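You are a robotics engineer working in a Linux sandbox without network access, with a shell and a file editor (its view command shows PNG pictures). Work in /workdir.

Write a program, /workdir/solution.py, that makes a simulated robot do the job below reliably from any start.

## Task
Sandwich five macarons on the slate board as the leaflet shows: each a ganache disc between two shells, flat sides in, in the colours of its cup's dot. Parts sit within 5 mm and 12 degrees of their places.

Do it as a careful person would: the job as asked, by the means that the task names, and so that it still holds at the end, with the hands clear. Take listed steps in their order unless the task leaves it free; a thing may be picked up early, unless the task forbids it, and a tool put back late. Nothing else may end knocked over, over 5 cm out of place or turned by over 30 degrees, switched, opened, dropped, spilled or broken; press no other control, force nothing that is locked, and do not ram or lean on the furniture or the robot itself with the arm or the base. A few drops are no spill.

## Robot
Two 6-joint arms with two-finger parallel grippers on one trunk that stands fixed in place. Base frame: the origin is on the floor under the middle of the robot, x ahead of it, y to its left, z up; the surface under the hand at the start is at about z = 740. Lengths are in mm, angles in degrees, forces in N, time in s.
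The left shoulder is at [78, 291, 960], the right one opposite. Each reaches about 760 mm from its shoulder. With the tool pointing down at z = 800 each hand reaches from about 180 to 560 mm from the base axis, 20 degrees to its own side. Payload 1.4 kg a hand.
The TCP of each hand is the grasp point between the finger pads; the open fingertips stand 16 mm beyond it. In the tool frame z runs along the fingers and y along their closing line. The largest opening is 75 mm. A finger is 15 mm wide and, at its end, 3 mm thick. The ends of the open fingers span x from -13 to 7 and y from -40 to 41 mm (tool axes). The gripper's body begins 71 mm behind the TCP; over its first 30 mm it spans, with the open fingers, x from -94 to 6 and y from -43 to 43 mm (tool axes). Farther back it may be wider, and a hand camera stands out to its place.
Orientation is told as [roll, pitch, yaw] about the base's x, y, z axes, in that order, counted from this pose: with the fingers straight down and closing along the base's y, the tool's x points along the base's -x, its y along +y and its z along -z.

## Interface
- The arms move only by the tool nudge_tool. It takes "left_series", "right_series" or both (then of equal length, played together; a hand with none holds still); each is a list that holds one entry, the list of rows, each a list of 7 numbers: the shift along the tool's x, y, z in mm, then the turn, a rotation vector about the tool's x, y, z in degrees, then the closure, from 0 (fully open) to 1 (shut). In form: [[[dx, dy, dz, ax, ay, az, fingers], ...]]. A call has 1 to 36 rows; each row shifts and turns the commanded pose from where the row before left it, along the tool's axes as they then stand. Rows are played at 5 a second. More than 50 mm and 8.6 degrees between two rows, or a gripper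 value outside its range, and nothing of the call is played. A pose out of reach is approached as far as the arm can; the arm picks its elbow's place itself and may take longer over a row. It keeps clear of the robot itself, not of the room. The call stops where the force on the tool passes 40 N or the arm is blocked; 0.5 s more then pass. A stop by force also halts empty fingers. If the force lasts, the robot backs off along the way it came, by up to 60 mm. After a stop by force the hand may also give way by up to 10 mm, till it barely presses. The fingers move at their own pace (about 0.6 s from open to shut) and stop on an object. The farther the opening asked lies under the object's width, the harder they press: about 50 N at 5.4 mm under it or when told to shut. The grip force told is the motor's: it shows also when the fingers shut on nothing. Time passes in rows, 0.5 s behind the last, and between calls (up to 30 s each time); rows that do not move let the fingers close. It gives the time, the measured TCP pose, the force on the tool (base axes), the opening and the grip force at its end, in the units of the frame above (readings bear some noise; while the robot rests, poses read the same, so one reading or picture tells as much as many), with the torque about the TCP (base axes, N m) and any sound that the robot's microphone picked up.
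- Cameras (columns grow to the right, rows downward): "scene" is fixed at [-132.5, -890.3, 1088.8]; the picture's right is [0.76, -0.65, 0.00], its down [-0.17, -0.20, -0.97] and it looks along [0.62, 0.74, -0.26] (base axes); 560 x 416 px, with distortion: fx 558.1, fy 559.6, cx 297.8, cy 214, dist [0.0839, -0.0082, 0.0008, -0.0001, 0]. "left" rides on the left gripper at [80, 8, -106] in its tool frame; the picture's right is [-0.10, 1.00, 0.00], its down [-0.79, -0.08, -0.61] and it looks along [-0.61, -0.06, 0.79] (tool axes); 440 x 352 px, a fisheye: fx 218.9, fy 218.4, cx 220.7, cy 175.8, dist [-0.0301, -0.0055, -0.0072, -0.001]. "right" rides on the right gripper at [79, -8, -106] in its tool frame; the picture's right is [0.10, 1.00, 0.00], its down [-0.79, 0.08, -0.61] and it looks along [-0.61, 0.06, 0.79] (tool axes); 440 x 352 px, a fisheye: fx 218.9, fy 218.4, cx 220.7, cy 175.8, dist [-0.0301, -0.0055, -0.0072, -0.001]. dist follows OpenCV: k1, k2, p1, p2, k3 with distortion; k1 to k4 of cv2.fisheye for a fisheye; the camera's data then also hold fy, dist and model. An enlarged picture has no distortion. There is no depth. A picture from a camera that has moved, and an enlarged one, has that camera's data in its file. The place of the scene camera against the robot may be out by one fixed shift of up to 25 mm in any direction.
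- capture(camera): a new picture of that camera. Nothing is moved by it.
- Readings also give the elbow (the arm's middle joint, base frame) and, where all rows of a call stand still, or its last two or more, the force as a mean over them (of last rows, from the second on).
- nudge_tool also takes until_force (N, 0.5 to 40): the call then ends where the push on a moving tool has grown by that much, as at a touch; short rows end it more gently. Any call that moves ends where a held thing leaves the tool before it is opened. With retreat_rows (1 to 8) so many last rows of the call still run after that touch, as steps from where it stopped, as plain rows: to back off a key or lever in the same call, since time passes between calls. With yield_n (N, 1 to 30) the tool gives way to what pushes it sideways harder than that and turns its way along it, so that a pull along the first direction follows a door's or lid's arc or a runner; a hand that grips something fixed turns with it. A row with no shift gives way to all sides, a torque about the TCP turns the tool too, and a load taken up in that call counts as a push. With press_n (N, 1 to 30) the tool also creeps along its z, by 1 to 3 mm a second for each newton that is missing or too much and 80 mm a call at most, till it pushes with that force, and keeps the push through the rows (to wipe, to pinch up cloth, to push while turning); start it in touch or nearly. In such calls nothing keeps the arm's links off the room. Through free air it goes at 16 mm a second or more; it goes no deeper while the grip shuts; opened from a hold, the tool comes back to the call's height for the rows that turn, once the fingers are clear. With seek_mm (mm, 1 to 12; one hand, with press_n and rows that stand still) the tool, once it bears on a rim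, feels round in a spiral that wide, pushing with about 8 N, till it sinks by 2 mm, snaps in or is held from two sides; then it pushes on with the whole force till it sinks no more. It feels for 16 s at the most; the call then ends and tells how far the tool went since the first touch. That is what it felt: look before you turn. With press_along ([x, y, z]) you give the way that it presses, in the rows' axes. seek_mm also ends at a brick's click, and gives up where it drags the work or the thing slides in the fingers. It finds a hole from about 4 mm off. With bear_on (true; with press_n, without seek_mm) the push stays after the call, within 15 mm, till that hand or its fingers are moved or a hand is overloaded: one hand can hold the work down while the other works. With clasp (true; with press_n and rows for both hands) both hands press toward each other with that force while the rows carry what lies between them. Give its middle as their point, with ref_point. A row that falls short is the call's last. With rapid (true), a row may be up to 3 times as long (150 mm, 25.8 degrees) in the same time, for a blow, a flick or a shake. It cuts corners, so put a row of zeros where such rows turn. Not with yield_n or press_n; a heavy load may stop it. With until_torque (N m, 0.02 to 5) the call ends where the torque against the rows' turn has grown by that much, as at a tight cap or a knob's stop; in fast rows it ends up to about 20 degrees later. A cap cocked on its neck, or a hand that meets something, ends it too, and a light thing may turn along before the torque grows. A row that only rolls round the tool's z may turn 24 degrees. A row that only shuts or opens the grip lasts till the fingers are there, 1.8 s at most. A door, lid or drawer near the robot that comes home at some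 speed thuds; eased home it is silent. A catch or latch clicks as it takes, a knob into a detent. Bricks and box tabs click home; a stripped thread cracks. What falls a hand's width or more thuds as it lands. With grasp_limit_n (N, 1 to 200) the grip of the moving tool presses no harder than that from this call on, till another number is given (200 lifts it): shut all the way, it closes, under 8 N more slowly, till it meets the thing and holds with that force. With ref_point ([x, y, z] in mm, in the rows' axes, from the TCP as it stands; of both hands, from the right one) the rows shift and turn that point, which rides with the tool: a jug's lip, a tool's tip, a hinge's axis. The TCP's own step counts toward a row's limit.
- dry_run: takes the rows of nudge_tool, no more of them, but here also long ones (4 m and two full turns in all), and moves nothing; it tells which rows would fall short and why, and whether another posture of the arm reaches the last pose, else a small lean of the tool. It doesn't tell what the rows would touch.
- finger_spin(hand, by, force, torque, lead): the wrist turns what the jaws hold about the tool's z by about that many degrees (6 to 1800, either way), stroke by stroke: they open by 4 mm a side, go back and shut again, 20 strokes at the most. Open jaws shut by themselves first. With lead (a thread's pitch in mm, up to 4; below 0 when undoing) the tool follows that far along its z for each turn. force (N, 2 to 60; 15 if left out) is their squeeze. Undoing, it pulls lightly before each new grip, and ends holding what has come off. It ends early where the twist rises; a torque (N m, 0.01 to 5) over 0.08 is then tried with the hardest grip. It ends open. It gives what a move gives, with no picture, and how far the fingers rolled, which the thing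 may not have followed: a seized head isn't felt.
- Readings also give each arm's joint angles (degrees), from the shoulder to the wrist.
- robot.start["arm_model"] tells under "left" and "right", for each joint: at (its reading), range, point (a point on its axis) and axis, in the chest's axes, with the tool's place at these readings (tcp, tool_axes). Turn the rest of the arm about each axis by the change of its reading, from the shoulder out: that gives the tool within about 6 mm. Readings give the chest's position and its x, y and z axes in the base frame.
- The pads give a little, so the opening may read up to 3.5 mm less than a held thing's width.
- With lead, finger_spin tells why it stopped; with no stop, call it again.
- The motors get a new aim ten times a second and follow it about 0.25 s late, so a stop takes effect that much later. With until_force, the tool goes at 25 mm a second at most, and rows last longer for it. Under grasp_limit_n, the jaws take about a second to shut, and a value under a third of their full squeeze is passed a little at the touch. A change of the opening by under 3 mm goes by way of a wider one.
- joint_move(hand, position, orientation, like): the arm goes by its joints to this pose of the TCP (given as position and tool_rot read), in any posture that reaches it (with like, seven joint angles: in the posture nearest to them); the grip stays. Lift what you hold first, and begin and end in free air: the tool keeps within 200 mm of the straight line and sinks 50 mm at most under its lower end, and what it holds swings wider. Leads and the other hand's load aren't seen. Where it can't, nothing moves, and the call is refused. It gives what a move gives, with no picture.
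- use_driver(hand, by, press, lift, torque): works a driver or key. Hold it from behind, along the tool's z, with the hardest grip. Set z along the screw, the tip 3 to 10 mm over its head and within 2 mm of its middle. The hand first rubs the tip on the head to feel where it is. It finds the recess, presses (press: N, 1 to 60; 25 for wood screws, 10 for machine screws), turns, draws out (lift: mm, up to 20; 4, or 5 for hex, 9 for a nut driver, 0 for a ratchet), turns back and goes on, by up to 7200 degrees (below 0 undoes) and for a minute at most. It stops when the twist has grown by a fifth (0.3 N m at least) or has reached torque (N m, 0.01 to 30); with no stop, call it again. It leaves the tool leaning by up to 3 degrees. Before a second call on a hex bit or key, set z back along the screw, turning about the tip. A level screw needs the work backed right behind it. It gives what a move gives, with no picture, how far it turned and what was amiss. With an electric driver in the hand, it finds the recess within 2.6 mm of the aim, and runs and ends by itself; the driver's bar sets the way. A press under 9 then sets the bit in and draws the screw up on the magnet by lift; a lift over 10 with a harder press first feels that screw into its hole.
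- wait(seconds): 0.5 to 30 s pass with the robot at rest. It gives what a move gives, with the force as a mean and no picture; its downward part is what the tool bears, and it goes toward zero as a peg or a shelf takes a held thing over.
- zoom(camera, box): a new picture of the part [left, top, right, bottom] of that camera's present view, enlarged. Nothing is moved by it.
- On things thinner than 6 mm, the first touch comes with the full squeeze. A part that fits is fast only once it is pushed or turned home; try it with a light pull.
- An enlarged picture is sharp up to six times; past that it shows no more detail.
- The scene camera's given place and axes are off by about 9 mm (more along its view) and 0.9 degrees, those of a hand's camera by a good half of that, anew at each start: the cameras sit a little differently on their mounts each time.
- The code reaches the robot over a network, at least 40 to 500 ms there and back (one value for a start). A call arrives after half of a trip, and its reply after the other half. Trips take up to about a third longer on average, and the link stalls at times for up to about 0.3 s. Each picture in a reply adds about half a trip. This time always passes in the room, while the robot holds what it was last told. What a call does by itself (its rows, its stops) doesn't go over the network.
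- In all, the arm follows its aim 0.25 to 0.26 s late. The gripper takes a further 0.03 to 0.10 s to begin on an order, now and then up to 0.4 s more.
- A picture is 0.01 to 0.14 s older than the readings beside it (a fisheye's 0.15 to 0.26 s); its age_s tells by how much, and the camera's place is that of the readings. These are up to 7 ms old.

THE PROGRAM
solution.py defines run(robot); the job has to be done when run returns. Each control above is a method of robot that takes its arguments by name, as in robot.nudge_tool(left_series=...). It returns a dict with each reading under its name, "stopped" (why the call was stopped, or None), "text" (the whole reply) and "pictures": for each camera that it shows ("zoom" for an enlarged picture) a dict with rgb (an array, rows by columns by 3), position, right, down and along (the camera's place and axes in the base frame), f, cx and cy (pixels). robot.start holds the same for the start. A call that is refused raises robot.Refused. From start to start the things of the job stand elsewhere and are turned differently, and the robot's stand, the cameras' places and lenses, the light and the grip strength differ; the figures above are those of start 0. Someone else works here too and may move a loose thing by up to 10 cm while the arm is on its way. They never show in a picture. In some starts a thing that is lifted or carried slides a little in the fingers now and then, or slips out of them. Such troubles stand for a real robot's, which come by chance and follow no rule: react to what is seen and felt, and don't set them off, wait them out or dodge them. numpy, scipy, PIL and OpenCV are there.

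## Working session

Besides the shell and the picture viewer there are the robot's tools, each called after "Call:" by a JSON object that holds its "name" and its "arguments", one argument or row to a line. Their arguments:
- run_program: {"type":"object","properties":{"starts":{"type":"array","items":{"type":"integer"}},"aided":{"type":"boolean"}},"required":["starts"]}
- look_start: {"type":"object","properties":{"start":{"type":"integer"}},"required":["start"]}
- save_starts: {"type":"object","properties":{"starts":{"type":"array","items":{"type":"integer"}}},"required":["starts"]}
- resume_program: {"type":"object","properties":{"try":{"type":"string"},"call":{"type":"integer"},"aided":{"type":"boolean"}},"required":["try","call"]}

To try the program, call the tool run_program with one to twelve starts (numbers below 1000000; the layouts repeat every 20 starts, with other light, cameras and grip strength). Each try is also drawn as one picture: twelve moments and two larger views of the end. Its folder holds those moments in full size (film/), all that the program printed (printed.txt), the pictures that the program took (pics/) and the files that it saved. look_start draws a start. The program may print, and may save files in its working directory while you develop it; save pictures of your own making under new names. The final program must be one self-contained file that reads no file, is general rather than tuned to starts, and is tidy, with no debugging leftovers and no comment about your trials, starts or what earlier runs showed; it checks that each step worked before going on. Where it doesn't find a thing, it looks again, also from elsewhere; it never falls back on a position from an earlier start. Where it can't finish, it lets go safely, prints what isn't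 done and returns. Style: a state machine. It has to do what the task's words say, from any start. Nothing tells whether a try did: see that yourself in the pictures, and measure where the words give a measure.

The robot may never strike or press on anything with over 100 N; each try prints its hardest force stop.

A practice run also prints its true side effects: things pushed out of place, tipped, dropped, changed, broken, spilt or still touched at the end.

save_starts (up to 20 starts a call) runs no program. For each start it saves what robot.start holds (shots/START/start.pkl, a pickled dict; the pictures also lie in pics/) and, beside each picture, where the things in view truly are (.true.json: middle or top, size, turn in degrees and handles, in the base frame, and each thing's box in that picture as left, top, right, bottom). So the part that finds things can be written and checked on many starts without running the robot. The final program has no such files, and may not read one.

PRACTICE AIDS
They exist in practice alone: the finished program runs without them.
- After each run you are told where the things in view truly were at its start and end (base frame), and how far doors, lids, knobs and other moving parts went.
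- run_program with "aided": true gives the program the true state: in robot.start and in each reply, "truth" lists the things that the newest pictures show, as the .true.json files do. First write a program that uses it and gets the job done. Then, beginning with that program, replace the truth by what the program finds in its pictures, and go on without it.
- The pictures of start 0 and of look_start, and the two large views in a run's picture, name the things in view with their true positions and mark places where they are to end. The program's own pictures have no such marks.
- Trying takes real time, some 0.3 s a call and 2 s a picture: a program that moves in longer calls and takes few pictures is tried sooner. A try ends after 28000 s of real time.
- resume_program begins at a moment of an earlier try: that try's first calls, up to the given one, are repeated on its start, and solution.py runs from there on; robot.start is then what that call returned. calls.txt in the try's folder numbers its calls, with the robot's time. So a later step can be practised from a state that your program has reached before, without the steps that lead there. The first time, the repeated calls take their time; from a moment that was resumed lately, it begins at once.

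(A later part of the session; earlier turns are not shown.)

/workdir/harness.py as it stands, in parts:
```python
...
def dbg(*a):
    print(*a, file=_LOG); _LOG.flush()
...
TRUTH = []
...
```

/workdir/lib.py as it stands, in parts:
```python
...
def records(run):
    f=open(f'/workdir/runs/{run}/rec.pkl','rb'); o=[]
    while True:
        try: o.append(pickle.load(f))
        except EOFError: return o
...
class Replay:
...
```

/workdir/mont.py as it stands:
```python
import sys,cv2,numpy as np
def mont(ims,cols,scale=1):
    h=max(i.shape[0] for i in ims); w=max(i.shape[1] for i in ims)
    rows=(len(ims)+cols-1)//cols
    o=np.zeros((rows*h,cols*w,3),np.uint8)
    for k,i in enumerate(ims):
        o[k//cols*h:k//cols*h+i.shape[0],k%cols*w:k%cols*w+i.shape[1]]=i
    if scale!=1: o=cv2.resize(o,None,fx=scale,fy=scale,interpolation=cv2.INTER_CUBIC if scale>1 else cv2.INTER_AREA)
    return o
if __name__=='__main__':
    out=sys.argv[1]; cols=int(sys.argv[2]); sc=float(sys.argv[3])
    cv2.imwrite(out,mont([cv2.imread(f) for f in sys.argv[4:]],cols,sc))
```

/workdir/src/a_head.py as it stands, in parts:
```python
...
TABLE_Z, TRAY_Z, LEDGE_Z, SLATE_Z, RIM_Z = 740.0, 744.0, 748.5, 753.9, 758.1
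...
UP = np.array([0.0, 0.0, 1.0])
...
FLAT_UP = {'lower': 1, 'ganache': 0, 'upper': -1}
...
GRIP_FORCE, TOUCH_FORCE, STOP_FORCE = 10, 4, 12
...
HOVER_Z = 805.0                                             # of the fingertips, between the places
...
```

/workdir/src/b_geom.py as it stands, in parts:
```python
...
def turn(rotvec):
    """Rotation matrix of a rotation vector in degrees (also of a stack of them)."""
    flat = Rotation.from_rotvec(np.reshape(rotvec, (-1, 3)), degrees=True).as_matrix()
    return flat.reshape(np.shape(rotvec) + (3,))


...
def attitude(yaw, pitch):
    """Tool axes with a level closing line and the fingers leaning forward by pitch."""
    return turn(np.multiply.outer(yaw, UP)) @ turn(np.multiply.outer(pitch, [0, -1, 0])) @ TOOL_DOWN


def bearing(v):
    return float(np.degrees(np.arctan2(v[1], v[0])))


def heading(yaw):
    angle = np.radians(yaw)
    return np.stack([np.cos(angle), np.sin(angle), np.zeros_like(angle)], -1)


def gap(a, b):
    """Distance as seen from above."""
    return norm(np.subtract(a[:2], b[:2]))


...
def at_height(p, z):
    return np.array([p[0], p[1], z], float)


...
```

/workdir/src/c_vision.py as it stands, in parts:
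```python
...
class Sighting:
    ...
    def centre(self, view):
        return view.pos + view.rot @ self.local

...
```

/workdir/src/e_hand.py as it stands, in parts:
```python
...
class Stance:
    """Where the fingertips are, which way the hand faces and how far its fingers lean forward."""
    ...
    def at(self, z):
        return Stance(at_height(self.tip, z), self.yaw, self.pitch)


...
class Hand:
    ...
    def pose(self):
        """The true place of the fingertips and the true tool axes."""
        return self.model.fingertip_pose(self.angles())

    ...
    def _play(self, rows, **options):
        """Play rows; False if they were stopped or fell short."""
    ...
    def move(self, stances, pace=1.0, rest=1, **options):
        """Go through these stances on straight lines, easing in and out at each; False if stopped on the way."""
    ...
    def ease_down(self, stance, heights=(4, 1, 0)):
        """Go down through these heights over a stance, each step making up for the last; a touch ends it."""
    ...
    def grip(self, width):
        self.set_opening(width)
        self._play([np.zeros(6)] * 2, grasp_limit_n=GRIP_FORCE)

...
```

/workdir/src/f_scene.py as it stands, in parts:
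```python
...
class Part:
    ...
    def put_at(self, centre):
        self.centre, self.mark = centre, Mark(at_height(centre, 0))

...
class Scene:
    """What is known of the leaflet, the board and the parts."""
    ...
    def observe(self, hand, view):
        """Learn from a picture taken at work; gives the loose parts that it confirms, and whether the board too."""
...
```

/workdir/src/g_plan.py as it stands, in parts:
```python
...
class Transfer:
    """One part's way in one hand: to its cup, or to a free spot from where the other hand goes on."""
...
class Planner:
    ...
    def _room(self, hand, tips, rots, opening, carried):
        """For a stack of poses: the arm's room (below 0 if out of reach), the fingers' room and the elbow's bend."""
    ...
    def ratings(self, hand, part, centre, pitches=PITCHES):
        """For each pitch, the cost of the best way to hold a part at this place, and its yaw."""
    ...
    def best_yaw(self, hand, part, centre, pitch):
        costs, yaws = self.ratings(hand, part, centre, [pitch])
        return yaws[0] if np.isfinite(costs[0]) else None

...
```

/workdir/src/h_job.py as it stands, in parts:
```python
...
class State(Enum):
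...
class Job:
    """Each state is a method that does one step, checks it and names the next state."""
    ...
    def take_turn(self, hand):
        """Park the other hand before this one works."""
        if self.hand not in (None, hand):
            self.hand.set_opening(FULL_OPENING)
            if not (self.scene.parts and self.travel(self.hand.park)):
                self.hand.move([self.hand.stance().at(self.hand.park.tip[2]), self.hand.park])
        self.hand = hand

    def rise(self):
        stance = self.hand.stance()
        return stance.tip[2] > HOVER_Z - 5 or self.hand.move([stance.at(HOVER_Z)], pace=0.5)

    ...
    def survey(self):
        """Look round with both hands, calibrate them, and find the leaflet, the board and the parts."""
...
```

View /workdir/v/a.png

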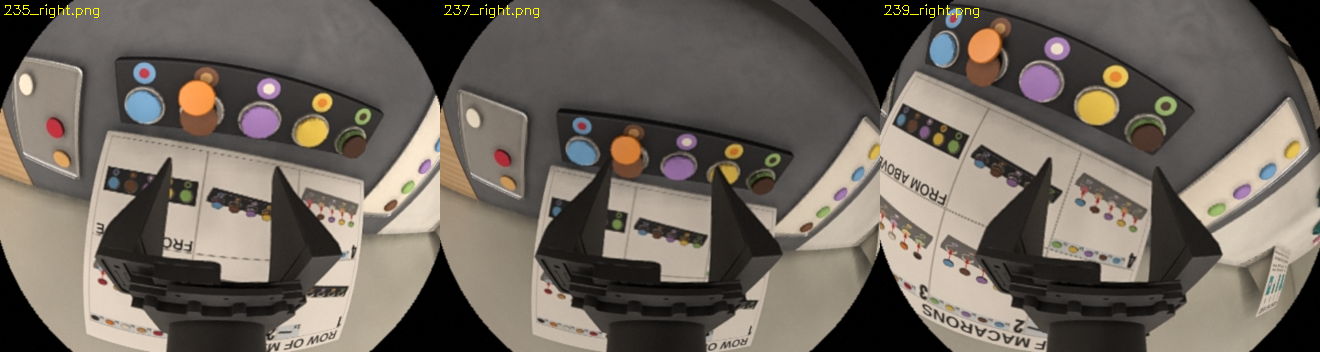

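```bash
cd /workdir && cp -r src old/src_3 && cat src/d_calib.py | sed -n 1,135p; cat x_slip.py; cat build.py; cat replay.py | head -30
```

```text
# --------------------------------------------------------------- calibration

@dataclass(eq=False)
class Mark:
    """A thing's place for as long as it lies still; it ties the pictures of that time together."""
    centre: np.ndarray
    yaw: float = 0.0
    anchor: np.ndarray = None       # its place as the leading hand sees it


class Calibration:
    """What one arm's readings truly mean, learnt from the pictures of its camera.

    The flaws are: joint offsets, the sag of three joints under load, shift and lean of the
    arm's base, turn and shift of the camera's mount.  Each picture also has a small drift."""

    USUAL = np.r_[np.zeros(6), 0.06, 0.08, 0.5, np.zeros(11)]
    SPREAD = np.r_[[3.5] * 6, 0.05, 0.06, 0.3, [8] * 3, [1.2] * 2, [0.6] * 3, [5] * 3]
    DRIFT = np.r_[[0.15] * 3, [0.5] * 3]
    RECENT = 10

    def __init__(self, chain, mount_pos, mount_rot, leads):
        self.chain, self.mount_pos, self.mount_rot, self.leads = chain, mount_pos, mount_rot, leads
        self.flaws, self.drift = self.USUAL.copy(), np.zeros(6)
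        self.survey, self.recent = [], []
        self.fingertips = None

    def _loads(self, q):
        """Gravity's torque on shoulder, elbow and wrist, in N m."""
        tcp, rot, points, axes = self.chain.forward(q)
        shoulder, elbow, wrist, knuckle = np.moveaxis(points, -2, 0)[1:5]
        masses = [(1.5, (shoulder + elbow) / 2), (1.0, (elbow + wrist) / 2), (0.4, knuckle),
                  (0.9, tcp + rot @ [-44, 0, -110])]
        return np.stack([sum(np.sum(np.cross(place - points[..., j, :], -0.00981 * mass * UP) * axes[..., j, :], -1)
                             for mass, place in masses[j - 1:]) for j in (1, 2, 3)], -1)

    def _tool(self, q, flaws, drift):
        sag = (flaws[..., 6:9] * self._loads(q)) @ np.eye(6)[1:4]
        tcp, rot = self.chain.forward(q + flaws[..., :6] + sag)[:2]
        lean = turn(flaws[..., 12:14] @ np.eye(3)[:2])
        tcp = self.chain.shoulder + apply(lean, tcp - self.chain.shoulder) + flaws[..., 9:12]
        return tcp + drift[..., 3:], turn(drift[..., :3]) @ lean @ rot

    def _mount(self, flaws):
        return self.mount_pos + flaws[..., 17:20], self.mount_rot @ turn(flaws[..., 14:17])

    def fingertip_pose(self, q):
        """Where the fingertips truly are at these readings, and the true tool axes."""
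        tcp, rot = self._tool(q, self.flaws, self.drift)
        return tcp + rot @ FINGERTIP, rot

    def readings_for(self, tip, rot, rounds=3):
        """The TCP and tool axes that are read when the fingertips truly have this pose."""
        read_pos, read_rot = tip - rot @ FINGERTIP, rot
        for _ in range(rounds):
            q = self.chain.inverse(read_pos, read_rot)[0]
            reached_pos, reached_rot = self.chain.forward(q)[:2]
            true_tip, true_rot = self.fingertip_pose(q)
            read_rot = rot @ flip(true_rot) @ reached_rot
            read_pos = reached_pos + (tip - rot @ FINGERTIP) - (true_tip - true_rot @ FINGERTIP)
        return read_pos, read_rot

    def place(self, view):
        """Give a view its true pose and the shape of the gripper in it."""
        tcp, rot = self._tool(view.q, self.flaws, view.drift)
        mount_pos, mount_rot = self._mount(self.flaws)
        view.pos, view.rot = tcp + rot @ mount_pos, rot @ mount_rot
        fingers = [(corners + [0, view.opening / 2, 0]) * [1, side, 1] for corners in FINGER_ENDS for side in (1, -1)]
        view.gripper = [tcp + corners @ rot.T for corners in fingers + [GRIPPER_BODY]]

    def learn(self, view):
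        """Add a picture taken at work; from now on its drift counts."""
        if view.sightings:
            self.recent = self.recent[1 - self.RECENT:] + [view]
            self.solve((6, 3, 3))
        self.drift = view.drift

    def solve(self, tolerances=(30, 15, 8, 5, 3, 3)):
        """Fit flaws, drifts and marks to all sightings; those many spreads off count little."""
        views = self.survey + self.recent
        owners = np.array([i for i, view in enumerate(views) for _ in view.sightings], int)
        sightings = [sighting for view in views for sighting in view.sightings]
        if not sightings:
            return
        marks = list(dict.fromkeys(sighting.mark for sighting in sightings))
        targets = np.array([marks.index(sighting.mark) for sighting in sightings])
        anchored = [i for i, mark in enumerate(marks) if mark.anchor is not None and not self.leads]
        anchors = np.reshape([marks[i].anchor for i in anchored], (-1, 3))
        spots, measured, weights = (np.array([getattr(sighting, name) for sighting in sightings])
                                    for name in ('spot', 'local', 'weights'))
        q = np.array([view.q for view in views])
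        places = np.ravel([[*mark.centre[:2], mark.yaw] for mark in marks])
        usual = np.r_[self.USUAL, np.zeros(6 * len(views)), places]
        spread = np.r_[self.SPREAD, np.tile(self.DRIFT, len(views)), np.full(len(places), 200.0)]

        def unpack(values):
            flaws, drifts, poses = np.split(values, [20, 20 + 6 * len(views)], 1)
            return flaws[:, None], drifts.reshape(len(values), -1, 6), poses.reshape(len(values), -1, 3)

        def misses(values):
            flaws, drifts, poses = unpack(values)
            tcp, rot = self._tool(q, flaws, drifts)
            mount_pos, mount_rot = self._mount(flaws)
            camera_pos, camera_rot = tcp + apply(rot, mount_pos), rot @ mount_rot
            points = (poses * [1, 1, 0])[:, targets] + apply(turn(poses[..., 2:] * UP)[:, targets], spots)
            local = apply(flip(camera_rot)[:, owners], points - camera_pos[:, owners])
            found = [apply(weights, local - measured), (poses[:, anchored] - anchors) / [2, 2, 0.7]]
            if self.fingertips is not None:
                found.append((apply(flip(mount_rot), FINGERTIP - mount_pos) - self.fingertips) / 0.2)
            return np.concatenate(found, 1)

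        values = np.r_[self.flaws, np.ravel([view.drift for view in views]), places]
        flaws, drifts, poses = unpack(robust_fit(misses, values, usual, spread, tolerances)[None])
        self.flaws = flaws[0, 0]
        for view, drift in zip(views, drifts[0]):
            view.drift = drift
            self.place(view)
        for mark, pose in zip(marks, poses[0]):
            mark.centre, mark.yaw = at_height(pose, 0), pose[2]
            if self.leads:
                mark.anchor = pose


def robust_fit(misses, values, usual, spread, tolerances):
    """Gauss-Newton with a prior.  misses maps a stack of values to a stack of rows of three."""
    probes = np.vstack([np.zeros(len(values)), 1e-4 * np.diag(spread)])
    for tolerance in tolerances:
        rows = misses(values + probes)
        rows = rows / np.sqrt(1 + np.sum(rows[0] ** 2, -1, keepdims=True) / tolerance ** 2)
        jac = (rows[1:] - rows[0]).reshape(len(values), -1) / 1e-4
        slope = jac @ rows[0].ravel() + (values - usual) / spread
        values = values - spread * np.linalg.solve(jac @ jac.T + np.eye(len(values)), slope)
    return values


# ---- experiment: how deep must an upper shell be held (development only)
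_DEPTHS = [-1.0, 1.0, 3.0, 4.5]
def _choose(self):
    self.n = getattr(self, 'n', -1) + 1
    self.tries.clear(); self.planner.failed.clear()
    if self.n >= 48: return State.WIND_UP
    pitch = [15.0, 15.0, 30.0][self.n // 4 % 3]
    parts = [p for p in self.scene.parts if p.kind == 'upper' and p.mark and np.isfinite(self.planner.ratings(self.left, p, p.centre, [pitch])[0][0]) and self.planner.ratings(self.left, p, p.centre, [pitch])[0][0] < 4]
    part = parts[self.n % len(parts) if len(parts) != 4 else self.n // 3 % 4]
    TIP_HEIGHT['upper'] = _DEPTHS[self.n % 4]
    self.take_turn(self.left)
    self.transfer = Transfer(part, self.left, pitch, part.centre.copy(), 0)
    dbg('  plan', part, 'depth', TIP_HEIGHT['upper'], pitch)
    return State.APPROACH
def _grasp(self):
    hand, part, stance = self.hand, self.part, self.grasp_stance()
    air = hand.support
    hand.ease_down(stance)
    miss = hand.pose()[0] - stance.tip; f0 = hand.support - air
    hand.grip(0)
    tip, rot = hand.pose(); w = [hand.opening]
    up = stance.at(stance.tip[2] + 18)
    ok = hand.move([up], pace=0.5); w.append(hand.opening)
    if ok:
        ok = hand.move([replace(up, tip=up.tip + d) for d in ([0, 30, 0], [20, -30, 0], [-20, 0, 25], [0, 0, 0]) * 2], pace=1.0); w.append(hand.opening)
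    ok = ok and self.holds_part()
    self.grip = (part.centre - tip) @ rot * [1, 0, 1]; g0 = self.grip.copy()
    if ok:
        part.mark = None
        view = self.observe()[0]; self.measure_grip(view); self.measure_grip(view)
    T = min((t for t in TRUTH if t['name'].startswith(part.name)), key=lambda t: gap(t['centre'], part.centre), default=None)
    dbg('  TRIAL', TIP_HEIGHT['upper'], self.transfer.pitch, 'ok' if ok else 'SLIP', w, 'miss', miss, 'F %.1f' % f0, 'grip', g0, self.grip, 'tilt', T and T['tilt'])
    if not ok:
        self.grip = None; hand.grip(54)
        return State.SEEK_PART
    hand.ease_down(self.release_stance(0), SET_HEIGHTS['upper'])
    part.centre = at_height(self.held_centre(), 749)
    return State.RELEASE
Job.choose, Job.grasp = _choose, _grasp
import glob,sys
src=''.join(open(f).read() for f in sorted(glob.glob('/workdir/src/*.py')))
if len(sys.argv)>1 and sys.argv[1]=='final':
    src=''.join(l for l in src.splitlines(True) if not l.rstrip().endswith('#dbg'))
else:
    src+=''.join(open(f).read() for f in sys.argv[1:])+open('/workdir/harness.py').read()
compile(src,'solution.py','exec'); open('/workdir/solution.py','w').write(src); print(len(src.splitlines()),'lines')
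# replays a recorded run with the code that made it, and stores its views with what was known and true
from lib import *
import lib
class Replay:
    class Refused(Exception): pass
    def __init__(s,R): s.R=R; s.start=R[0][2]; s.n=0
    def __getattr__(s,name):
        def call(**kw):
            s.n+=1; assert s.R[s.n][0]==name,(s.n,name,s.R[s.n][0]); return s.R[s.n][2]
        return call
for run in sys.argv[1:]:
    R=records(run); rob=Replay(R); job=Job(rob); out=[]
    look=Hand.look
    def spy(h,close_up=False):
        v=look(h,close_up); sc=job.scene
        out.append(dict(n=rob.n,view=v,side=h.side,truth=R[rob.n][2].get('truth'),caller=[f.name for f in __import__('traceback').extract_stack()][-3],
            parts=[(p.kind,p.name,None if p.centre is None else p.centre.copy(),p.placed) for p in sc.parts],board=sc.board and (sc.board.centre,sc.board.yaw),
            target=job.transfer and sc.parts.index(job.part),grip=job.grip,pose=h.pose()))
        return v
    Hand.look=spy
    try: job.run()
    except Exception as e: print('diverged',repr(e))
    Hand.look=look
    for o in out:
        v=o.pop('view'); o['v']=dict(v.__dict__,rgb=v.rgb.astype(np.uint8),sightings=[],cover=None)
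    pickle.dump(out,open(f'ds/{run}.pkl','wb')); print(run,len(out),rob.n,len(R))
```

```bash
cd /workdir && cat >> lib.py <<'EOF'
def surveyed(run):
    """a Job after the survey of a recorded run"""
    R=records(run); job=Job(Replay(R)); st=State.SURVEY
    while st is State.SURVEY: st=job.survey()
    return job,R
EOF
cat > t80.py <<'EOF'
from lib import *
for run in sys.argv[1:]:
    t=time.time(); job,R=surveyed(run); sc=job.scene; pl=job.planner
    print(run,'board',sc.board.centre,sc.board.yaw,'leaflet',sc.leaflet.centre,sc.leaflet.yaw,time.time()-t)
    print(job.right.chain.limits.T, job.right.chain.home)
    part=sc.parts[0]
    P=np.arange(-50.,66,5)
    for spot in [sc.parts[i].centre for i in (0,1,2,3,4,5,7)]+[np.array([sc.leaflet.centre[0]-150,y,745.]) for y in(-300,-150,0)]:
        for hand in(job.right,job.left):
            out=[]
            for dz in(0,18):
                turns=np.arange(-90.,91,15)
                pitch,yaw=np.meshgrid(P,bearing(spot-hand.chain.shoulder)+turns,indexing='ij')
                tips=np.tile(spot+[0,0,dz-3],(pitch.size,1)); rots=attitude(yaw.ravel(),pitch.ravel())
                pp=min(sc.parts,key=lambda p:gap(p.centre,spot))
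                room,among,bend=pl._room(hand,tips,rots,54,pp)
                ok=((room>0)&(among>0)).reshape(pitch.shape)
                out.append((P[ok.any(1)].min(),P[ok.any(1)].max()) if ok.any() else None)
            print('  ',spot.round(),hand.side,out)
EOF
python3 t80.py 028_start201 028_start132 2>&1 | sed 's/np.float64//g'
```

```text
028_start201 board [ 428.25 -183.51    0.  ] -90.68692096794666 leaflet [ 503. -211.    0.] 0.0 23.09838604927063
[[-148.  -88.    2.  -88.    2. -118.]
 [ 173.  118.  175.   88.  178.  118.]] [-24.25   5.48 104.52  70.55  90.46 -23.78]
   [483. 106. 749.] right [((25.0), (45.0)), ((25.0), (55.0))]
   [483. 106. 749.] left [((-30.0), (45.0)), ((-40.0), (55.0))]
   [287. 189. 749.] right [((15.0), (45.0)), ((15.0), (55.0))]
   [287. 189. 749.] left [((-30.0), (45.0)), ((-40.0), (55.0))]
   [416. 111. 749.] right [((15.0), (45.0)), ((15.0), (55.0))]
   [416. 111. 749.] left [((-30.0), (45.0)), ((-40.0), (55.0))]
   [550. 101. 749.] right [((35.0), (45.0)), ((35.0), (55.0))]
   [550. 101. 749.] left [((0.0), (45.0)), ((0.0), (55.0))]
   [349. 116. 749.] right [((-20.0), (45.0)), ((-25.0), (55.0))]
   [349. 116. 749.] left [((-30.0), (45.0)), ((-40.0), (55.0))]
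   [ 410. -584.  748.] right [((-30.0), (45.0)), ((-40.0), (55.0))]
   [ 410. -584.  748.] left [None, None]
   [ 354. -572.  748.] right [((-30.0), (45.0)), ((-40.0), (55.0))]
   [ 354. -572.  748.] left [None, None]
   [ 353. -300.  745.] right [((10.0), (45.0)), ((-35.0), (50.0))]
   [ 353. -300.  745.] left [None, ((45.0), (50.0))]
   [ 353. -150.  745.] right [((10.0), (45.0)), ((-35.0), (50.0))]
   [ 353. -150.  745.] left [((5.0), (45.0)), ((15.0), (50.0))]
   [353.   0. 745.] right [((-25.0), (45.0)), ((-35.0), (50.0))]
   [353.   0. 745.] left [((-25.0), (45.0)), ((-35.0), (50.0))]
028_start132 board [ 365.55 -223.96    0.  ] -86.87230053791153 leaflet [ 434. -202.    0.] 0.0 22.486294269561768
[[-148.  -88.    2.  -88.    2. -118.]
 [ 173.  118.  175.   88.  178.  118.]] [-26.02   5.09  97.67  77.75  90.42 -25.46]
   [421.  93. 749.] right [((15.0), (45.0)), ((15.0), (55.0))]
   [421.  93. 749.] left [((-30.0), (45.0)), ((-40.0), (55.0))]
   [220.  89. 749.] right [((-20.0), (45.0)), ((-40.0), (55.0))]
   [220.  89. 749.] left [((-30.0), (45.0)), ((-40.0), (55.0))]
   [354.  92. 749.] right [((-20.0), (45.0)), ((-40.0), (55.0))]
   [354.  92. 749.] left [((-30.0), (45.0)), ((-40.0), (55.0))]
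   [488.  95. 749.] right [((25.0), (45.0)), ((25.0), (55.0))]
   [488.  95. 749.] left [((5.0), (45.0)), ((5.0), (55.0))]
   [287.  91. 749.] right [((-20.0), (45.0)), ((-35.0), (55.0))]
   [287.  91. 749.] left [((-30.0), (45.0)), ((-40.0), (55.0))]
   [ 413. -578.  748.] right [((-30.0), (45.0)), ((-40.0), (55.0))]
   [ 413. -578.  748.] left [None, None]
   [ 348. -561.  748.] right [((-30.0), (45.0)), ((-40.0), (55.0))]
   [ 348. -561.  748.] left [None, None]
   [ 284. -300.  745.] right [((-15.0), (45.0)), ((-35.0), (50.0))]
   [ 284. -300.  745.] left [((40.0), (45.0)), ((40.0), (50.0))]
   [ 284. -150.  745.] right [((5.0), (10.0)), ((-35.0), (50.0))]
   [ 284. -150.  745.] left [((0.0), (35.0)), ((-20.0), (50.0))]
   [284.   0. 745.] right [((-25.0), (45.0)), ((-35.0), (50.0))]
   [284.   0. 745.] left [((-25.0), (45.0)), ((-35.0), (50.0))]
```

```bash
cd /workdir && cat > x_flip.py <<'EOF'


# ---- experiment: turning a shell over (development only)
_VAR = [(10, 1.5, 45, -35), (4, 1.5, 45, -35), (10, 3, 45, -35), (4, 3, 45, -35), (10, 1.5, 40, -25), (4, 1.5, 40, -25)]
def _true(part):
    T = min((t for t in TRUTH if t['name'].startswith(part.name + ' shell')), key=lambda t: gap(t['centre'], part.centre), default=None)
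    return T and (np.array(T['centre']), T['tilt'])
def _choose(self):
    self.n = getattr(self, 'n', -1) + 1
    self.tries.clear(); self.planner.failed.clear()
    if self.n >= 18: return State.WIND_UP
    self.var = _VAR[self.n % 6]
    parts = [p for p in self.scene.parts if p.kind != 'ganache' and p.mark and p.centre[0] < 490 and p.centre[2] < 752 and self.planner.ratings(self.left, p, p.centre, [self.var[2]])[0][0] < 14]
    part = parts[(self.n + self.n // 6) % len(parts)]
    self.take_turn(self.left)
    self.transfer = Transfer(part, self.left, float(self.var[2]), part.centre.copy(), 0)
    dbg('  plan', part, self.var)
    return State.APPROACH
def _carry(self):
    hand, part = self.hand, self.part
    force, press, p1, p2 = self.var
    yaws = bearing(self.origin - hand.chain.shoulder) + np.arange(-90.0, 91, 15)
    room, among, _ = self.planner._room(hand, np.tile(self.origin + 8 * UP, (len(yaws), 1)), attitude(yaws, np.full(len(yaws), float(p2))), 54, part)
    yaw = yaws[np.argmax(np.minimum(np.minimum(room, among), 12) - np.abs(yaws - self.yaw) / 100)]
    ahead = heading(yaw); edge = at_height(self.origin, TRAY_Z) - 20 * ahead
    def stance(phi, up=0):
        a = np.radians(phi)
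        return Stance(edge + 20.5 * (np.sin(a) * UP - np.cos(a) * ahead) + up * UP - attitude(yaw, p2) @ self.grip, yaw, p2)
    log = []
    def look(tag):
        hand.look(True); log.append((tag, _true(part), hand.opening, hand.support))
    look('up')
    hand.move([stance(p1 - p2).at(HOVER_Z + 5)], pace=0.7); look('over')
    hand._play([np.zeros(6)] * 2, grasp_limit_n=force)
    hand.move([stance(p1 - p2, 10)], pace=0.4)
    hand.ease_down(stance(p1 - p2), (4, 1, -press)); look('down')
    for phi in (105, 125, 145):
        hand.move([stance(phi, -press)], pace=0.2, until_force=STOP_FORCE); look(phi)
    hand.grip(54); self.grip = None; look('open')
    self.rise(); hand.move([Stance(at_height(self.origin, 820), self.yaw, 15)]); look('end')
    dbg('  TRIAL', part, self.var, 'yaw', round(self.yaw), round(yaw), 'room', room.max().round(), ' '.join('%s:%s' % (t, x and '%d' % x[1]) + '(w%.0f F%.0f)' % (w, f) for t, x, w, f in log), 'end', log[-1][1] and log[-1][1][0] - self.origin)
    if log[-1][1]:
        centre, tilt = log[-1][1]
        if (tilt > 90) != (log[0][1][1] > 90):
            part.kind = 'lower' if part.kind == 'upper' else 'upper'
        part.put_at(at_height(self.origin + (centre - self.true0), 749)); part.flat = FLAT_UP[part.kind]
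    return State.CHOOSE
_grasp0 = Job.grasp
def _grasp(self):
    self.true0 = _true(self.part)[0]
    return _grasp0(self)
Job.choose, Job.carry, Job.grasp = _choose, _carry, _grasp
Scene.is_upside_down = lambda s, p: False
Scene.look_alike = lambda s, p: None
EOF
python3 build.py x_flip.py
```

```text
1998 lines
```

Call:
{"name": "run_program", "arguments": {
  "starts": [212],
  "aided": true
}}

```text
start 212: the program ran to its end; ended at 645 s after 390 calls; force stops 0; side effects: none; picture: runs/029_start212/film.png
truly, at the start (base frame, mm): slate board middle [367.0, -222.0, 749.0], turned -87.0 degrees; green shell middle [434.0, 97.0, 749.0], turned 91.0 degrees; chocolate ganache disc middle [428.0, -575.0, 748.0], turned -104.0 degrees; green shell middle [433.0, 164.0, 749.0], turned -89.0 degrees; yellow shell middle [234.0, 92.0, 749.0], turned 91.0 degrees; mango ganache disc middle [363.0, -485.0, 748.0], turned -136.0 degrees; yellow shell middle [232.0, 160.0, 749.0], turned -89.0 degrees; purple shell middle [367.0, 95.0, 749.0], turned 91.0 degrees; vanilla ganache disc middle [363.0, -558.0, 748.0], turned -104.0 degrees; purple shell middle [366.0, 163.0, 749.0], turned -89.0 degrees; brown shell middle [501.0, 98.0, 749.0], turned 91.0 degrees; caramel ganache disc middle [512.0, -518.0, 748.0], turned -58.0 degrees; brown shell middle [500.0, 166.0, 749.0], turned -89.0 degrees; blue shell middle [301.0, 93.0, 749.0], turned 91.0 degrees; raspberry ganache disc middle [444.0, -511.0, 748.0], turned -104.0 degrees; blue shell middle [299.0, 161.0, 749.0], turned -89.0 degrees
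truly, at the end (base frame, mm): slate board middle [367.0, -222.0, 749.0], turned -87.0 degrees; green shell middle [434.0, 90.0, 749.0], turned 88.0 degrees; chocolate ganache disc middle [428.0, -575.0, 748.0], turned -104.0 degrees; green shell middle [431.0, 155.0, 749.0], turned -5.0 degrees; yellow shell middle [234.0, 112.0, 749.0], turned 136.0 degrees; mango ganache disc middle [363.0, -485.0, 748.0], turned -136.0 degrees; yellow shell middle [237.0, 160.0, 749.0], turned 69.0 degrees; purple shell middle [386.0, 125.0, 749.0], turned -47.0 degrees; vanilla ganache disc middle [363.0, -558.0, 748.0], turned -104.0 degrees; purple shell middle [373.0, 164.0, 749.0], turned -88.0 degrees; brown shell middle [531.0, 128.0, 749.0], turned -15.0 degrees; caramel ganache disc middle [512.0, -518.0, 748.0], turned -58.0 degrees; brown shell middle [517.0, 188.0, 749.0], turned -61.0 degrees; blue shell middle [297.0, 120.0, 749.0], turned 76.0 degrees; raspberry ganache disc middle [444.0, -511.0, 748.0], turned -104.0 degrees; blue shell middle [306.0, 162.0, 749.0], turned -88.0 degrees
Not done: the green lower shell is not in its place; the work broke off.
Not done: the yellow lower shell is not in its place; the work broke off.
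Not done: the purple lower shell is not in its place; the work broke off.
Not done: the brown lower shell is not in its place; the work broke off.
Not done: the blue lower shell is not in its place; the work broke off.
Not done: the chocolate ganache is not in its place; the work broke off.
Not done: the mango ganache is not in its place; the work broke off.
Not done: the vanilla ganache is not in its place; the work broke off.
Not done: the caramel ganache is not in its place; the work broke off.
Not done: the raspberry ganache is not in its place; the work broke off.
Not done: the green upper shell is not in its place; the work broke off.
Not done: the yellow upper shell is not in its place; the work broke off.
Not done: the purple upper shell is not in its place; the work broke off.
Not done: the brown lower shell is not in its place; the work broke off.
Not done: the blue upper shell is not in its place; the work broke off.
```

```bash
cd /workdir && grep TRIAL runs/029_start212/log.txt | cut -c1-260; tail -3 runs/029_start212/log.txt | cut -c1-200
```

```text
  TRIAL green lower shell (10, 1.5, 45, -35) yaw -30 -120 room 4.0 up:180(w40 F-1) over:101(w40 F1) down:100(w40 F3) 105:99(w40 F2) 125:83(w40 F5) 145:28(w40 F5) open:0(w54 F1) end:0(w54 F-0) end [ 9.7 -3.2  0. ]
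  TRIAL purple lower shell (10, 3, 45, -35) yaw -35 -95 room 4.0 up:179(w40 F-1) over:100(w40 F1) down:105(w40 F6) 105:103(w40 F4) 125:87(w40 F5) 145:61(w39 F9) open:0(w54 F10) end:0(w54 F0) end [18.1 18.2  0.2]
  TRIAL brown lower shell (4, 3, 45, -35) yaw -26 -115 room -29.0 up:179(w40 F-2) over:102(w40 F-1) down:101(w40 F3) 105:101(w40 F3) 125:100(w40 F1) 145:100(w40 F1) open:180(w54 F2) end:180(w54 F0) end [29.1 34.8  0.1]
  TRIAL yellow lower shell (10, 3, 45, -35) yaw -113 -67 room 5.0 up:179(w40 F-1) over:100(w40 F0) down:103(w40 F5) 105:102(w40 F3) 125:93(w40 F6) 145:80(w40 F10) open:180(w53 F8) end:180(w54 F-1) end [17.8 29.8 -0.4]
  TRIAL purple upper shell (4, 3, 45, -35) yaw -48 -93 room 4.0 up:0(w39 F-1) over:80(w39 F1) down:73(w40 F4) 105:83(w39 F4) 125:93(w39 F6) 145:103(w39 F6) open:180(w54 F8) end:180(w54 F-0) end [14.3 -2.2  0.4]
  TRIAL blue lower shell (10, 1.5, 40, -25) yaw -57 -72 room 24.0 up:179(w40 F-2) over:115(w40 F-0) down:115(w40 F4) 105:115(w40 F2) 125:114(w40 F2) 145:113(w40 F7) open:180(w54 F1) end:180(w54 F-1) end [ 4.6 29.   0.2]
  TRIAL green upper shell (4, 1.5, 40, -25) yaw -21 69 room 24.0 up:0(w39 F-1) over:65(w39 F2) down:61(w40 F2) 105:60(w40 F1) 125:61(w40 F3) 145:59(w39 F5) open:0(w54 F0) end:0(w54 F-1) end [ 6.8 -7.1  0.3]
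  TRIAL brown upper shell (10, 1.5, 45, -35) yaw -33 72 room -26.0 up:0(w40 F-1) over:80(w40 F-0) down:81(w40 F2) 105:81(w40 F1) 125:81(w40 F2) 145:83(w40 F5) open:180(w54 F2) end:180(w54 F1) end [25.8 25.1  1.4]
  TRIAL yellow lower shell (4, 1.5, 45, -35) yaw -122 -78 room 5.0 up:180(w40 F-1) over:101(w40 F0) down:114(w40 F4) 105:113(w40 F3) 125:103(w40 F5) 145:87(w40 F6) open:156(w54 F5) end:156(w54 F-0) end [10.5 21.5  4.6]
  TRIAL green upper shell (10, 3, 45, -35) yaw -31 -120 room 4.0 up:0(w40 F-2) over:80(w40 F1) down:78(w40 F5) 105:79(w40 F3) 125:94(w40 F7) 145:157(w40 F3) open:180(w54 F-0) end:180(w54 F-0) end [13.1  2.1  0.2]
  TRIAL yellow upper shell (10, 1.5, 40, -25) yaw -115 50 room 25.0 up:0(w39 F-1) over:65(w39 F0) down:43(w39 F3) 105:41(w39 F3) 125:20(w39 F2) 145:18(w39 F2) open:0(w54 F1) end:0(w54 F-0) end [14.3 -3.5 -1.3]
  TRIAL purple lower shell (4, 1.5, 40, -25) yaw -34 -123 room 24.0 up:180(w39 F-1) over:115(w39 F-0) down:117(w39 F2) 105:118(w39 F2) 125:117(w39 F2) 145:117(w39 F6) open:180(w54 F0) end:180(w54 F-1) end [26.5 21.2 -0.1]
 move l 18 {} t 645.3 F [-0.6, -1.9, -1.3] w 75.0 0.1  
   to [203. 505. 965.] 55 0 miss [-2.3  0.3 -1.8]
real 898.52286195755 cpu 32.802281186 ended Wed Dec 23 08:31:29 2026
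```

```bash
cd /workdir && python3 - <<'EOF'
s=open('x_flip.py').read()
a=s.index('_VAR ='); b=s.index('def _true')
s=s[:a]+"_VAR = [((-34, 3), (2, -8), 45, -35), ((-34, 2), (10, -8), 45, -35), ((-34, 1), (2, -7), 45, -40)]\n"+s[b:]
s=s.replace("_VAR[self.n % 6]","_VAR[self.n % 3]").replace("self.n >= 18","self.n >= 18")
s=s.replace("p.centre[0] < 490 and p.centre[2] < 752 and","np.isfinite(self.planner.ratings(self.left, p, p.centre + 18 * UP, [float(self.var[3])])[0][0]) and p.centre[2] < 752 and")
s=s.replace("part = parts[(self.n + self.n // 6) % len(parts)]","if not parts: return State.CHOOSE\n    part = parts[(self.n + self.n // 6) % len(parts)]")
a=s.index('    force, press, p1, p2'); b=s.index("    hand.grip(54); self.grip = None")
s=s[:a]+'''    first, last, p1, p2 = self.var
    yaw = self.planner.best_yaw(hand, part, self.origin + 18 * UP, float(p2)); room = np.zeros(1)
    if yaw is None: yaw = self.yaw
    def stance(ahead, up):
        return Stance(at_height(self.origin, TRAY_Z + 20.5 + up) + ahead * heading(yaw) - attitude(yaw, p2) @ self.grip, yaw, p2)
    log = []
    def look(tag):
        hand.look(True); log.append((tag, _true(part), hand.opening, hand.support))
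    look('up')
    hand.move([stance(*first).at(HOVER_Z + 5)], pace=0.7)
    self.observe(close_up=False)
    hand.move([stance(first[0], 12)], pace=0.4)
    self.observe(close_up=False)
    hand.ease_down(stance(*first), (0,)); look('down')
    hand.move([stance(*last)], pace=0.15, until_force=STOP_FORCE); look('drag')
'''+s[b:]
s=s.replace("'room', room.max().round(), ","")
s=s.replace("log[-1][1][0] - self.origin)","(log[-1][1][0] - self.true0) @ turn(yaw * UP))")
s=s.replace("if t['name'].startswith(part.name + ' shell')), key=lambda t: gap(t['centre'], part.centre)","if t['name'].startswith(part.name + ' shell')), key=lambda t: gap(t['centre'], _AT[0])")
s=s.replace("    self.true0 = _true(self.part)[0]\n","    _AT[:] = [self.part.centre]\n    _AT[0] = self.true0 = _true(self.part)[0]\n").replace("def _true","_AT = []\ndef _true")
open('x_flip.py','w').write(s)
EOF
python3 build.py x_flip.py
```

```text
1998 lines
```

Call:
{"name": "run_program", "arguments": {
  "starts": [212,201],
  "aided": true
}}

```text
start 212: the program ran to its end; ended at 649 s after 378 calls; force stops 0; side effects: none; picture: runs/030_start212/film.png
truly, at the start (base frame, mm): slate board middle [367.0, -222.0, 749.0], turned -87.0 degrees; green shell middle [434.0, 97.0, 749.0], turned 91.0 degrees; chocolate ganache disc middle [428.0, -575.0, 748.0], turned -104.0 degrees; green shell middle [433.0, 164.0, 749.0], turned -89.0 degrees; yellow shell middle [234.0, 92.0, 749.0], turned 91.0 degrees; mango ganache disc middle [363.0, -485.0, 748.0], turned -136.0 degrees; yellow shell middle [232.0, 160.0, 749.0], turned -89.0 degrees; purple shell middle [367.0, 95.0, 749.0], turned 91.0 degrees; vanilla ganache disc middle [363.0, -558.0, 748.0], turned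 -104.0 degrees; purple shell middle [366.0, 163.0, 749.0], turned -89.0 degrees; brown shell middle [501.0, 98.0, 749.0], turned 91.0 degrees; caramel ganache disc middle [512.0, -518.0, 748.0], turned -58.0 degrees; brown shell middle [500.0, 166.0, 749.0], turned -89.0 degrees; blue shell middle [301.0, 93.0, 749.0], turned 91.0 degrees; raspberry ganache disc middle [444.0, -511.0, 748.0], turned -104.0 degrees; blue shell middle [299.0, 161.0, 749.0], turned -89.0 degrees
truly, at the end (base frame, mm): slate board middle [367.0, -222.0, 749.0], turned -87.0 degrees; green shell middle [435.0, 96.0, 749.0], turned 91.0 degrees; chocolate ganache disc middle [428.0, -575.0, 748.0], turned -104.0 degrees; green shell middle [447.0, 177.0, 749.0], turned -56.0 degrees; yellow shell middle [210.0, 121.0, 749.0], turned 121.0 degrees; mango ganache disc middle [363.0, -485.0, 748.0], turned -136.0 degrees; yellow shell middle [231.0, 161.0, 749.0], turned -88.0 degrees; purple shell middle [375.0, 152.0, 749.0], turned -125.0 degrees; vanilla ganache disc middle [363.0, -558.0, 748.0], turned -104.0 degrees; purple shell middle [389.0, 110.0, 749.0], turned -152.0 degrees; brown shell middle [502.0, 98.0, 749.0], turned 91.0 degrees; caramel ganache disc middle [512.0, -518.0, 748.0], turned -58.0 degrees; brown shell middle [500.0, 166.0, 749.0], turned -89.0 degrees; blue shell middle [253.0, 126.0, 749.0], turned -163.0 degrees; raspberry ganache disc middle [444.0, -511.0, 748.0], turned -104.0 degrees; blue shell middle [318.0, 178.0, 749.0], turned 28.0 degrees
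Not done: the green lower shell is not in its place; the work broke off.
Not done: the yellow lower shell is not in its place; the work broke off.
Not done: the purple lower shell is not in its place; the work broke off.
Not done: the brown lower shell is not in its place; the work broke off.
Not done: the blue lower shell is not in its place; the work broke off.
Not done: the chocolate ganache is not in its place; the work broke off.
Not done: the mango ganache is not in its place; the work broke off.
Not done: the vanilla ganache is not in its place; the work broke off.
Not done: the caramel ganache is not in its place; the work broke off.
Not done: the raspberry ganache is not in its place; the work broke off.
Not done: the green lower shell is not in its place; the work broke off.
Not done: the yellow upper shell is not in its place; the work broke off.
Not done: the purple lower shell is not in its place; the work broke off.
Not done: the brown upper shell is not in its place; the work broke off.
Not done: the blue upper shell is not in its place; the work broke off.

start 201: the program ran to its end; ended at 641 s after 377 calls; force stops 0; side effects: none; picture: runs/030_start201/film.png
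truly, at the start (base frame, mm): slate board middle [413.0, -183.0, 749.0], turned -91.0 degrees; green shell middle [479.0, 107.0, 749.0], turned 86.0 degrees; chocolate ganache disc middle [409.0, -584.0, 748.0], turned 179.0 degrees; green shell middle [484.0, 174.0, 749.0], turned -94.0 degrees; yellow shell middle [279.0, 121.0, 749.0], turned 86.0 degrees; mango ganache disc middle [362.0, -506.0, 748.0], turned -97.0 degrees; yellow shell middle [283.0, 189.0, 749.0], turned -94.0 degrees; purple shell middle [412.0, 111.0, 749.0], turned 86.0 degrees; vanilla ganache disc middle [353.0, -571.0, 748.0], turned -97.0 degrees; purple shell middle [417.0, 179.0, 749.0], turned -94.0 degrees; brown shell middle [546.0, 102.0, 749.0], turned 86.0 degrees; caramel ganache disc middle [494.0, -523.0, 748.0], turned -97.0 degrees; brown shell middle [551.0, 170.0, 749.0], turned -94.0 degrees; blue shell middle [345.0, 116.0, 749.0], turned 86.0 degrees; raspberry ganache disc middle [428.0, -514.0, 748.0], turned -97.0 degrees; blue shell middle [350.0, 184.0, 749.0], turned -94.0 degrees
truly, at the end (base frame, mm): slate board middle [413.0, -183.0, 749.0], turned -91.0 degrees; green shell middle [500.0, 101.0, 749.0], turned 83.0 degrees; chocolate ganache disc middle [409.0, -584.0, 748.0], turned 179.0 degrees; green shell middle [469.0, 122.0, 755.0], turned -6.0 degrees; yellow shell middle [265.0, 136.0, 749.0], turned 121.0 degrees; mango ganache disc middle [362.0, -506.0, 748.0], turned -97.0 degrees; yellow shell middle [319.0, 185.0, 752.0], turned -148.0 degrees; purple shell middle [410.0, 144.0, 764.0], turned -47.0 degrees; vanilla ganache disc middle [353.0, -571.0, 748.0], turned -97.0 degrees; purple shell middle [425.0, 194.0, 749.0], turned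 -95.0 degrees; brown shell middle [555.0, 107.0, 749.0], turned 86.0 degrees; caramel ganache disc middle [494.0, -523.0, 748.0], turned -97.0 degrees; brown shell middle [559.0, 175.0, 749.0], turned -94.0 degrees; blue shell middle [347.0, 170.0, 749.0], turned 64.0 degrees; raspberry ganache disc middle [428.0, -514.0, 748.0], turned -97.0 degrees; blue shell middle [348.0, 214.0, 749.0], turned -112.0 degrees
Not done: the green lower shell is not in its place; the green upper shell was lost from sight.
Not done: the yellow lower shell is not in its place; the work broke off.
Not done: the purple lower shell is not in its place; the work broke off.
Not done: the brown lower shell is not in its place; the work broke off.
Not done: the blue upper shell is not in its place; the work broke off.
Not done: the chocolate ganache is not in its place; the green upper shell was lost from sight.
Not done: the mango ganache is not in its place; the work broke off.
Not done: the vanilla ganache is not in its place; the work broke off.
Not done: the caramel ganache is not in its place; the work broke off.
Not done: the raspberry ganache is not in its place; the work broke off.
Not done: the green upper shell is not in its place; the green upper shell was lost from sight.
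Not done: the yellow lower shell is not in its place; the work broke off.
Not done: the purple upper shell is not in its place; the work broke off.
Not done: the brown upper shell is not in its place; the work broke off.
Not done: the blue upper shell is not in its place; the work broke off.
```

```bash
cd /workdir; for r in runs/030_*; do grep TRIAL $r/log.txt | cut -c8-220; grep -A6 Traceback $r/log.txt | tail -4; done
```

```text
 yellow lower shell ((-34, 3), (2, -8), 45, -35) yaw -69 -39 up:180(w40 F-2) down:100(w40 F1) drag:98(w40 F1) open:180(w54 F1) end:180(w54 F-1) end [-24.   -5.2   0. ]
 purple lower shell ((-34, 2), (10, -8), 45, -35) yaw -28 -88 up:180(w40 F-1) down:100(w40 F1) drag:180(w29 F-1) open:180(w54 F-0) end:180(w54 F-0) end [-17.8   4.7   0. ]
 blue lower shell ((-34, 1), (2, -7), 45, -40) yaw -32 -92 up:180(w40 F-2) down:95(w40 F0) drag:93(w40 F3) open:92(w54 F1) end:180(w54 F-1) end [-26.3   5.9   0. ]
 green upper shell ((-34, 3), (2, -8), 45, -35) yaw -16 59 up:1(w39 F-2) down:21(w0 F0) drag:21(w0 F0) open:21(w54 F0) end:21(w54 F-0) end [-61.4  -1.1   7. ]
 blue lower shell ((-34, 1), (2, -7), 45, -40) yaw -43 -73 up:179(w40 F-1) down:93(w40 F4) drag:0(w29 F0) open:0(w54 F-1) end:0(w54 F-0) end [-28.3  -7.    0. ]
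 purple lower shell ((-34, 1), (2, -7), 45, -40) yaw -26 -101 up:179(w39 F-0) down:94(w39 F1) drag:92(w39 F4) open:180(w54 F-0) end:180(w54 F0) end [-21.9   3.    0. ]
 purple lower shell ((-34, 1), (2, -7), 45, -40) yaw -52 52 up:180(w40 F-1) down:94(w40 F4) drag:92(w40 F5) open:180(w54 F3) end:180(w54 F-0) end [-29.8   1.1   0. ]
 yellow upper shell ((-34, 2), (10, -8), 45, -35) yaw -56 -25 up:0(w39 F-2) down:80(w39 F1) drag:82(w39 F3) open:163(w54 F1) end:163(w54 F0) end [27.8  4.4  3. ]
 purple lower shell ((-34, 1), (2, -7), 45, -40) yaw -27 -102 up:179(w39 F-1) down:96(w39 F1) drag:94(w39 F2) open:180(w54 F0) end:180(w54 F-0) end [-26.5   4.5   0. ]
 purple lower shell ((-34, 1), (2, -7), 45, -40) yaw -53 52 up:180(w39 F-1) down:94(w39 F1) drag:92(w39 F5) open:92(w54 F3) end:92(w54 F0) end [-7.8  0.3 15. ]
 purple lower shell ((-34, 2), (10, -8), 45, -35) yaw -35 -95 up:179(w40 F-1) down:100(w40 F1) drag:98(w40 F1) open:180(w54 F-0) end:180(w54 F-1) end [-22.8  -3.1   0. ]
 blue lower shell ((-34, 1), (2, -7), 45, -40) yaw -58 -88 up:180(w40 F-1) down:95(w40 F1) drag:89(w40 F2) open:168(w54 F1) end:168(w54 F-0) end [-33.9   3.4   2. ]
 green upper shell ((-34, 3), (2, -8), 45, -35) yaw -21 54 up:0(w39 F-1) down:81(w39 F0) drag:111(w39 F2) open:180(w54 F0) end:180(w54 F-0) end [18.7 -3.7  0. ]
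 purple upper shell ((-34, 2), (10, -8), 45, -35) yaw -56 -71 up:0(w40 F-1) down:80(w40 F1) drag:83(w40 F4) open:180(w54 F1) end:180(w54 F-1) end [16.4 13.3  0. ]
 purple lower shell ((-34, 1), (2, -7), 45, -40) yaw -77 -92 up:179(w40 F-2) down:95(w40 F3) drag:21(w40 F1) open:0(w54 F1) end:0(w54 F-1) end [6.  1.3 0. ]
 purple upper shell ((-34, 3), (2, -8), 45, -35) yaw -78 -93 up:0(w39 F-1) down:81(w39 F2) drag:103(w39 F3) open:180(w54 F0) end:180(w54 F0) end [19.9  2.2  0. ]
 blue lower shell ((-34, 2), (10, -8), 45, -35) yaw -53 -53 up:167(w38 F-1) down:90(w38 F4) drag:86(w38 F5) open:0(w54 F2) end:0(w54 F-1) end [-1.4 21.2 -2. ]
 yellow lower shell ((-34, 1), (2, -7), 45, -40) yaw -113 -53 up:179(w39 F-2) down:95(w39 F1) drag:90(w39 F3) open:180(w54 F0) end:180(w54 F0) end [-38.2   2.3   0. ]
 purple lower shell ((-34, 3), (2, -8), 45, -35) yaw -36 -96 up:180(w39 F-2) down:100(w39 F0) drag:97(w39 F3) open:180(w54 F1) end:180(w54 F-1) end [-31.2   0.8   0. ]
 blue upper shell ((-34, 2), (10, -8), 45, -35) yaw -48 -48 up:1(w39 F-0) down:80(w39 F2) drag:83(w39 F3) open:180(w54 F1) end:180(w54 F-1) end [27.3 -6.9  0. ]
 purple lower shell ((-34, 1), (2, -7), 45, -40) yaw 29 -91 up:180(w39 F-1) down:95(w39 F2) drag:93(w39 F3) open:94(w54 F0) end:92(w54 F-1) end [-4.8 -9.1 15. ]
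 blue lower shell ((-34, 1), (2, -7), 45, -40) yaw 39 -81 up:179(w40 F-1) down:95(w40 F1) drag:91(w40 F3) open:180(w54 F0) end:180(w54 F-0) end [-33.9  -2.7   0. ]
 purple lower shell ((-34, 3), (2, -8), 45, -35) yaw -10 50 up:179(w39 F-2) down:99(w39 F3) drag:90(w39 F6) open:180(w54 F1) end:180(w54 F-0) end [-41.9  -0.    0. ]
 blue lower shell ((-34, 1), (2, -7), 45, -40) yaw -47 -76 up:179(w39 F-1) down:95(w39 F1) drag:91(w39 F2) open:180(w54 F2) end:180(w54 F0) end [-29.6   1.    0. ]
```

```bash
cd /workdir && cat > x_flip.py <<'EOF'


# ---- experiment: turning a shell over (development only)
_VAR = [('press', 10, 4), ('ramp', 3, -9), ('ramp', 10, -15), ('press', 3, 2), ('press', 5, 4), ('ramp', 3, -15)]
def _true(part):
    T = min((t for t in TRUTH if t['name'].startswith(part.name + ' shell')), key=lambda t: gap(t['centre'], part.centre), default=None)
    return T and (np.array(T['centre']), T['tilt'])
def _choose(self):
    global GRIP_FORCE
    self.n = getattr(self, 'n', -1) + 1
    self.tries.clear(); self.planner.failed.clear()
    if self.n >= 26: return State.WIND_UP
    part = next(p for p in self.scene.parts if p.name == 'blue')
    self.m = getattr(self, 'm', -1) + (part.kind == 'lower')
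    self.var = _VAR[self.m % 6] if part.kind == 'lower' else ('ramp', 10, -5)
    GRIP_FORCE = self.var[1]
    self.take_turn(self.left)
    self.spot = np.array([self.scene.leaflet.centre[0] - 195, self.scene.board.centre[1] + 175, 745.0])
    self.transfer = Transfer(part, self.left, 45.0, self.spot, 0)
    return State.APPROACH
def _carry(self):
    hand, part = self.hand, self.part
    how, force, amount = self.var; p2 = -35
    yaw = self.planner.best_yaw(hand, part, self.spot + 18 * UP, float(p2))
    def stance(ahead, up):
        return Stance(at_height(self.spot, TABLE_Z + 20.5 + up) + ahead * heading(yaw) - attitude(yaw, p2) @ self.grip, yaw, p2)
    log = []
    def look(tag):
        hand.look(True); log.append((tag, _true(part), hand.opening, hand.support))
    look('up')
    hand.move([stance(-25, 0).at(HOVER_Z + 5)], pace=0.7)
    self.observe(close_up=False)
    hand.move([stance(-25, 12)], pace=0.4)
    self.observe(close_up=False)
    hand.ease_down(stance(-25, 0), (0,)); look('down')
    if how == 'ramp':
        hand.move([stance(15, amount)], pace=0.15, until_force=STOP_FORCE); look('drag')
    else:
        rot = hand.pose()[1]; step = np.r_[rot.T @ heading(yaw) * 2.5, 0, 0, 0]
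        hand._play([np.zeros(6)] * 6 + [step] * 14, press_n=amount, press_along=[float(x) for x in rot.T @ -UP]); look('drag')
    z = hand.pose()[0][2]
    hand.grip(54); self.grip = None; look('open')
    self.rise(); hand.move([Stance(at_height(self.spot, 830), bearing(self.spot - hand.chain.shoulder), 15)]); look('end')
    dbg('  TRIAL', part.kind, self.var, 'yaw', round(yaw), ' '.join('%s:%s' % (t, x and '%d' % x[1]) + '(w%.0f F%.0f)' % (w, f) for t, x, w, f in log), 'z %.0f' % z, 'end', log[-1][1] and (log[-1][1][0] - self.spot) @ turn(yaw * UP))
    if log[-1][1]:
        centre, tilt = log[-1][1]
        part.kind = 'lower' if tilt > 90 else 'upper'
        part.put_at(at_height(centre + self.shift, 745)); part.flat = FLAT_UP[part.kind]
    return State.CHOOSE
_grasp0 = Job.grasp
def _grasp(self):
    self.shift = self.part.centre - _true(self.part)[0]
    return _grasp0(self)
Job.choose, Job.carry, Job.grasp = _choose, _carry, _grasp
Scene.is_upside_down = lambda s, p: False
Scene.look_alike = lambda s, p: None
Job.report = lambda s: None
EOF
python3 build.py x_flip.py
cat > t81.py <<'EOF'
from lib import *
job,R=surveyed('028_start201'); sc=job.scene; pl=job.planner; part=sc.parts[4]
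spot=np.array([sc.leaflet.centre[0]-195,sc.board.centre[1]+175,745.]); print(spot)
for p,dz in((45.,0),(-35.,18)): print(pl.ratings(job.left,part,spot+dz*UP,[p]))
EOF
python3 t81.py
```

```text
2001 lines
[308.    -8.51 745.  ]
(array([7.62]), array([-51.23]))
(array([20.12]), array([-111.23]))
```

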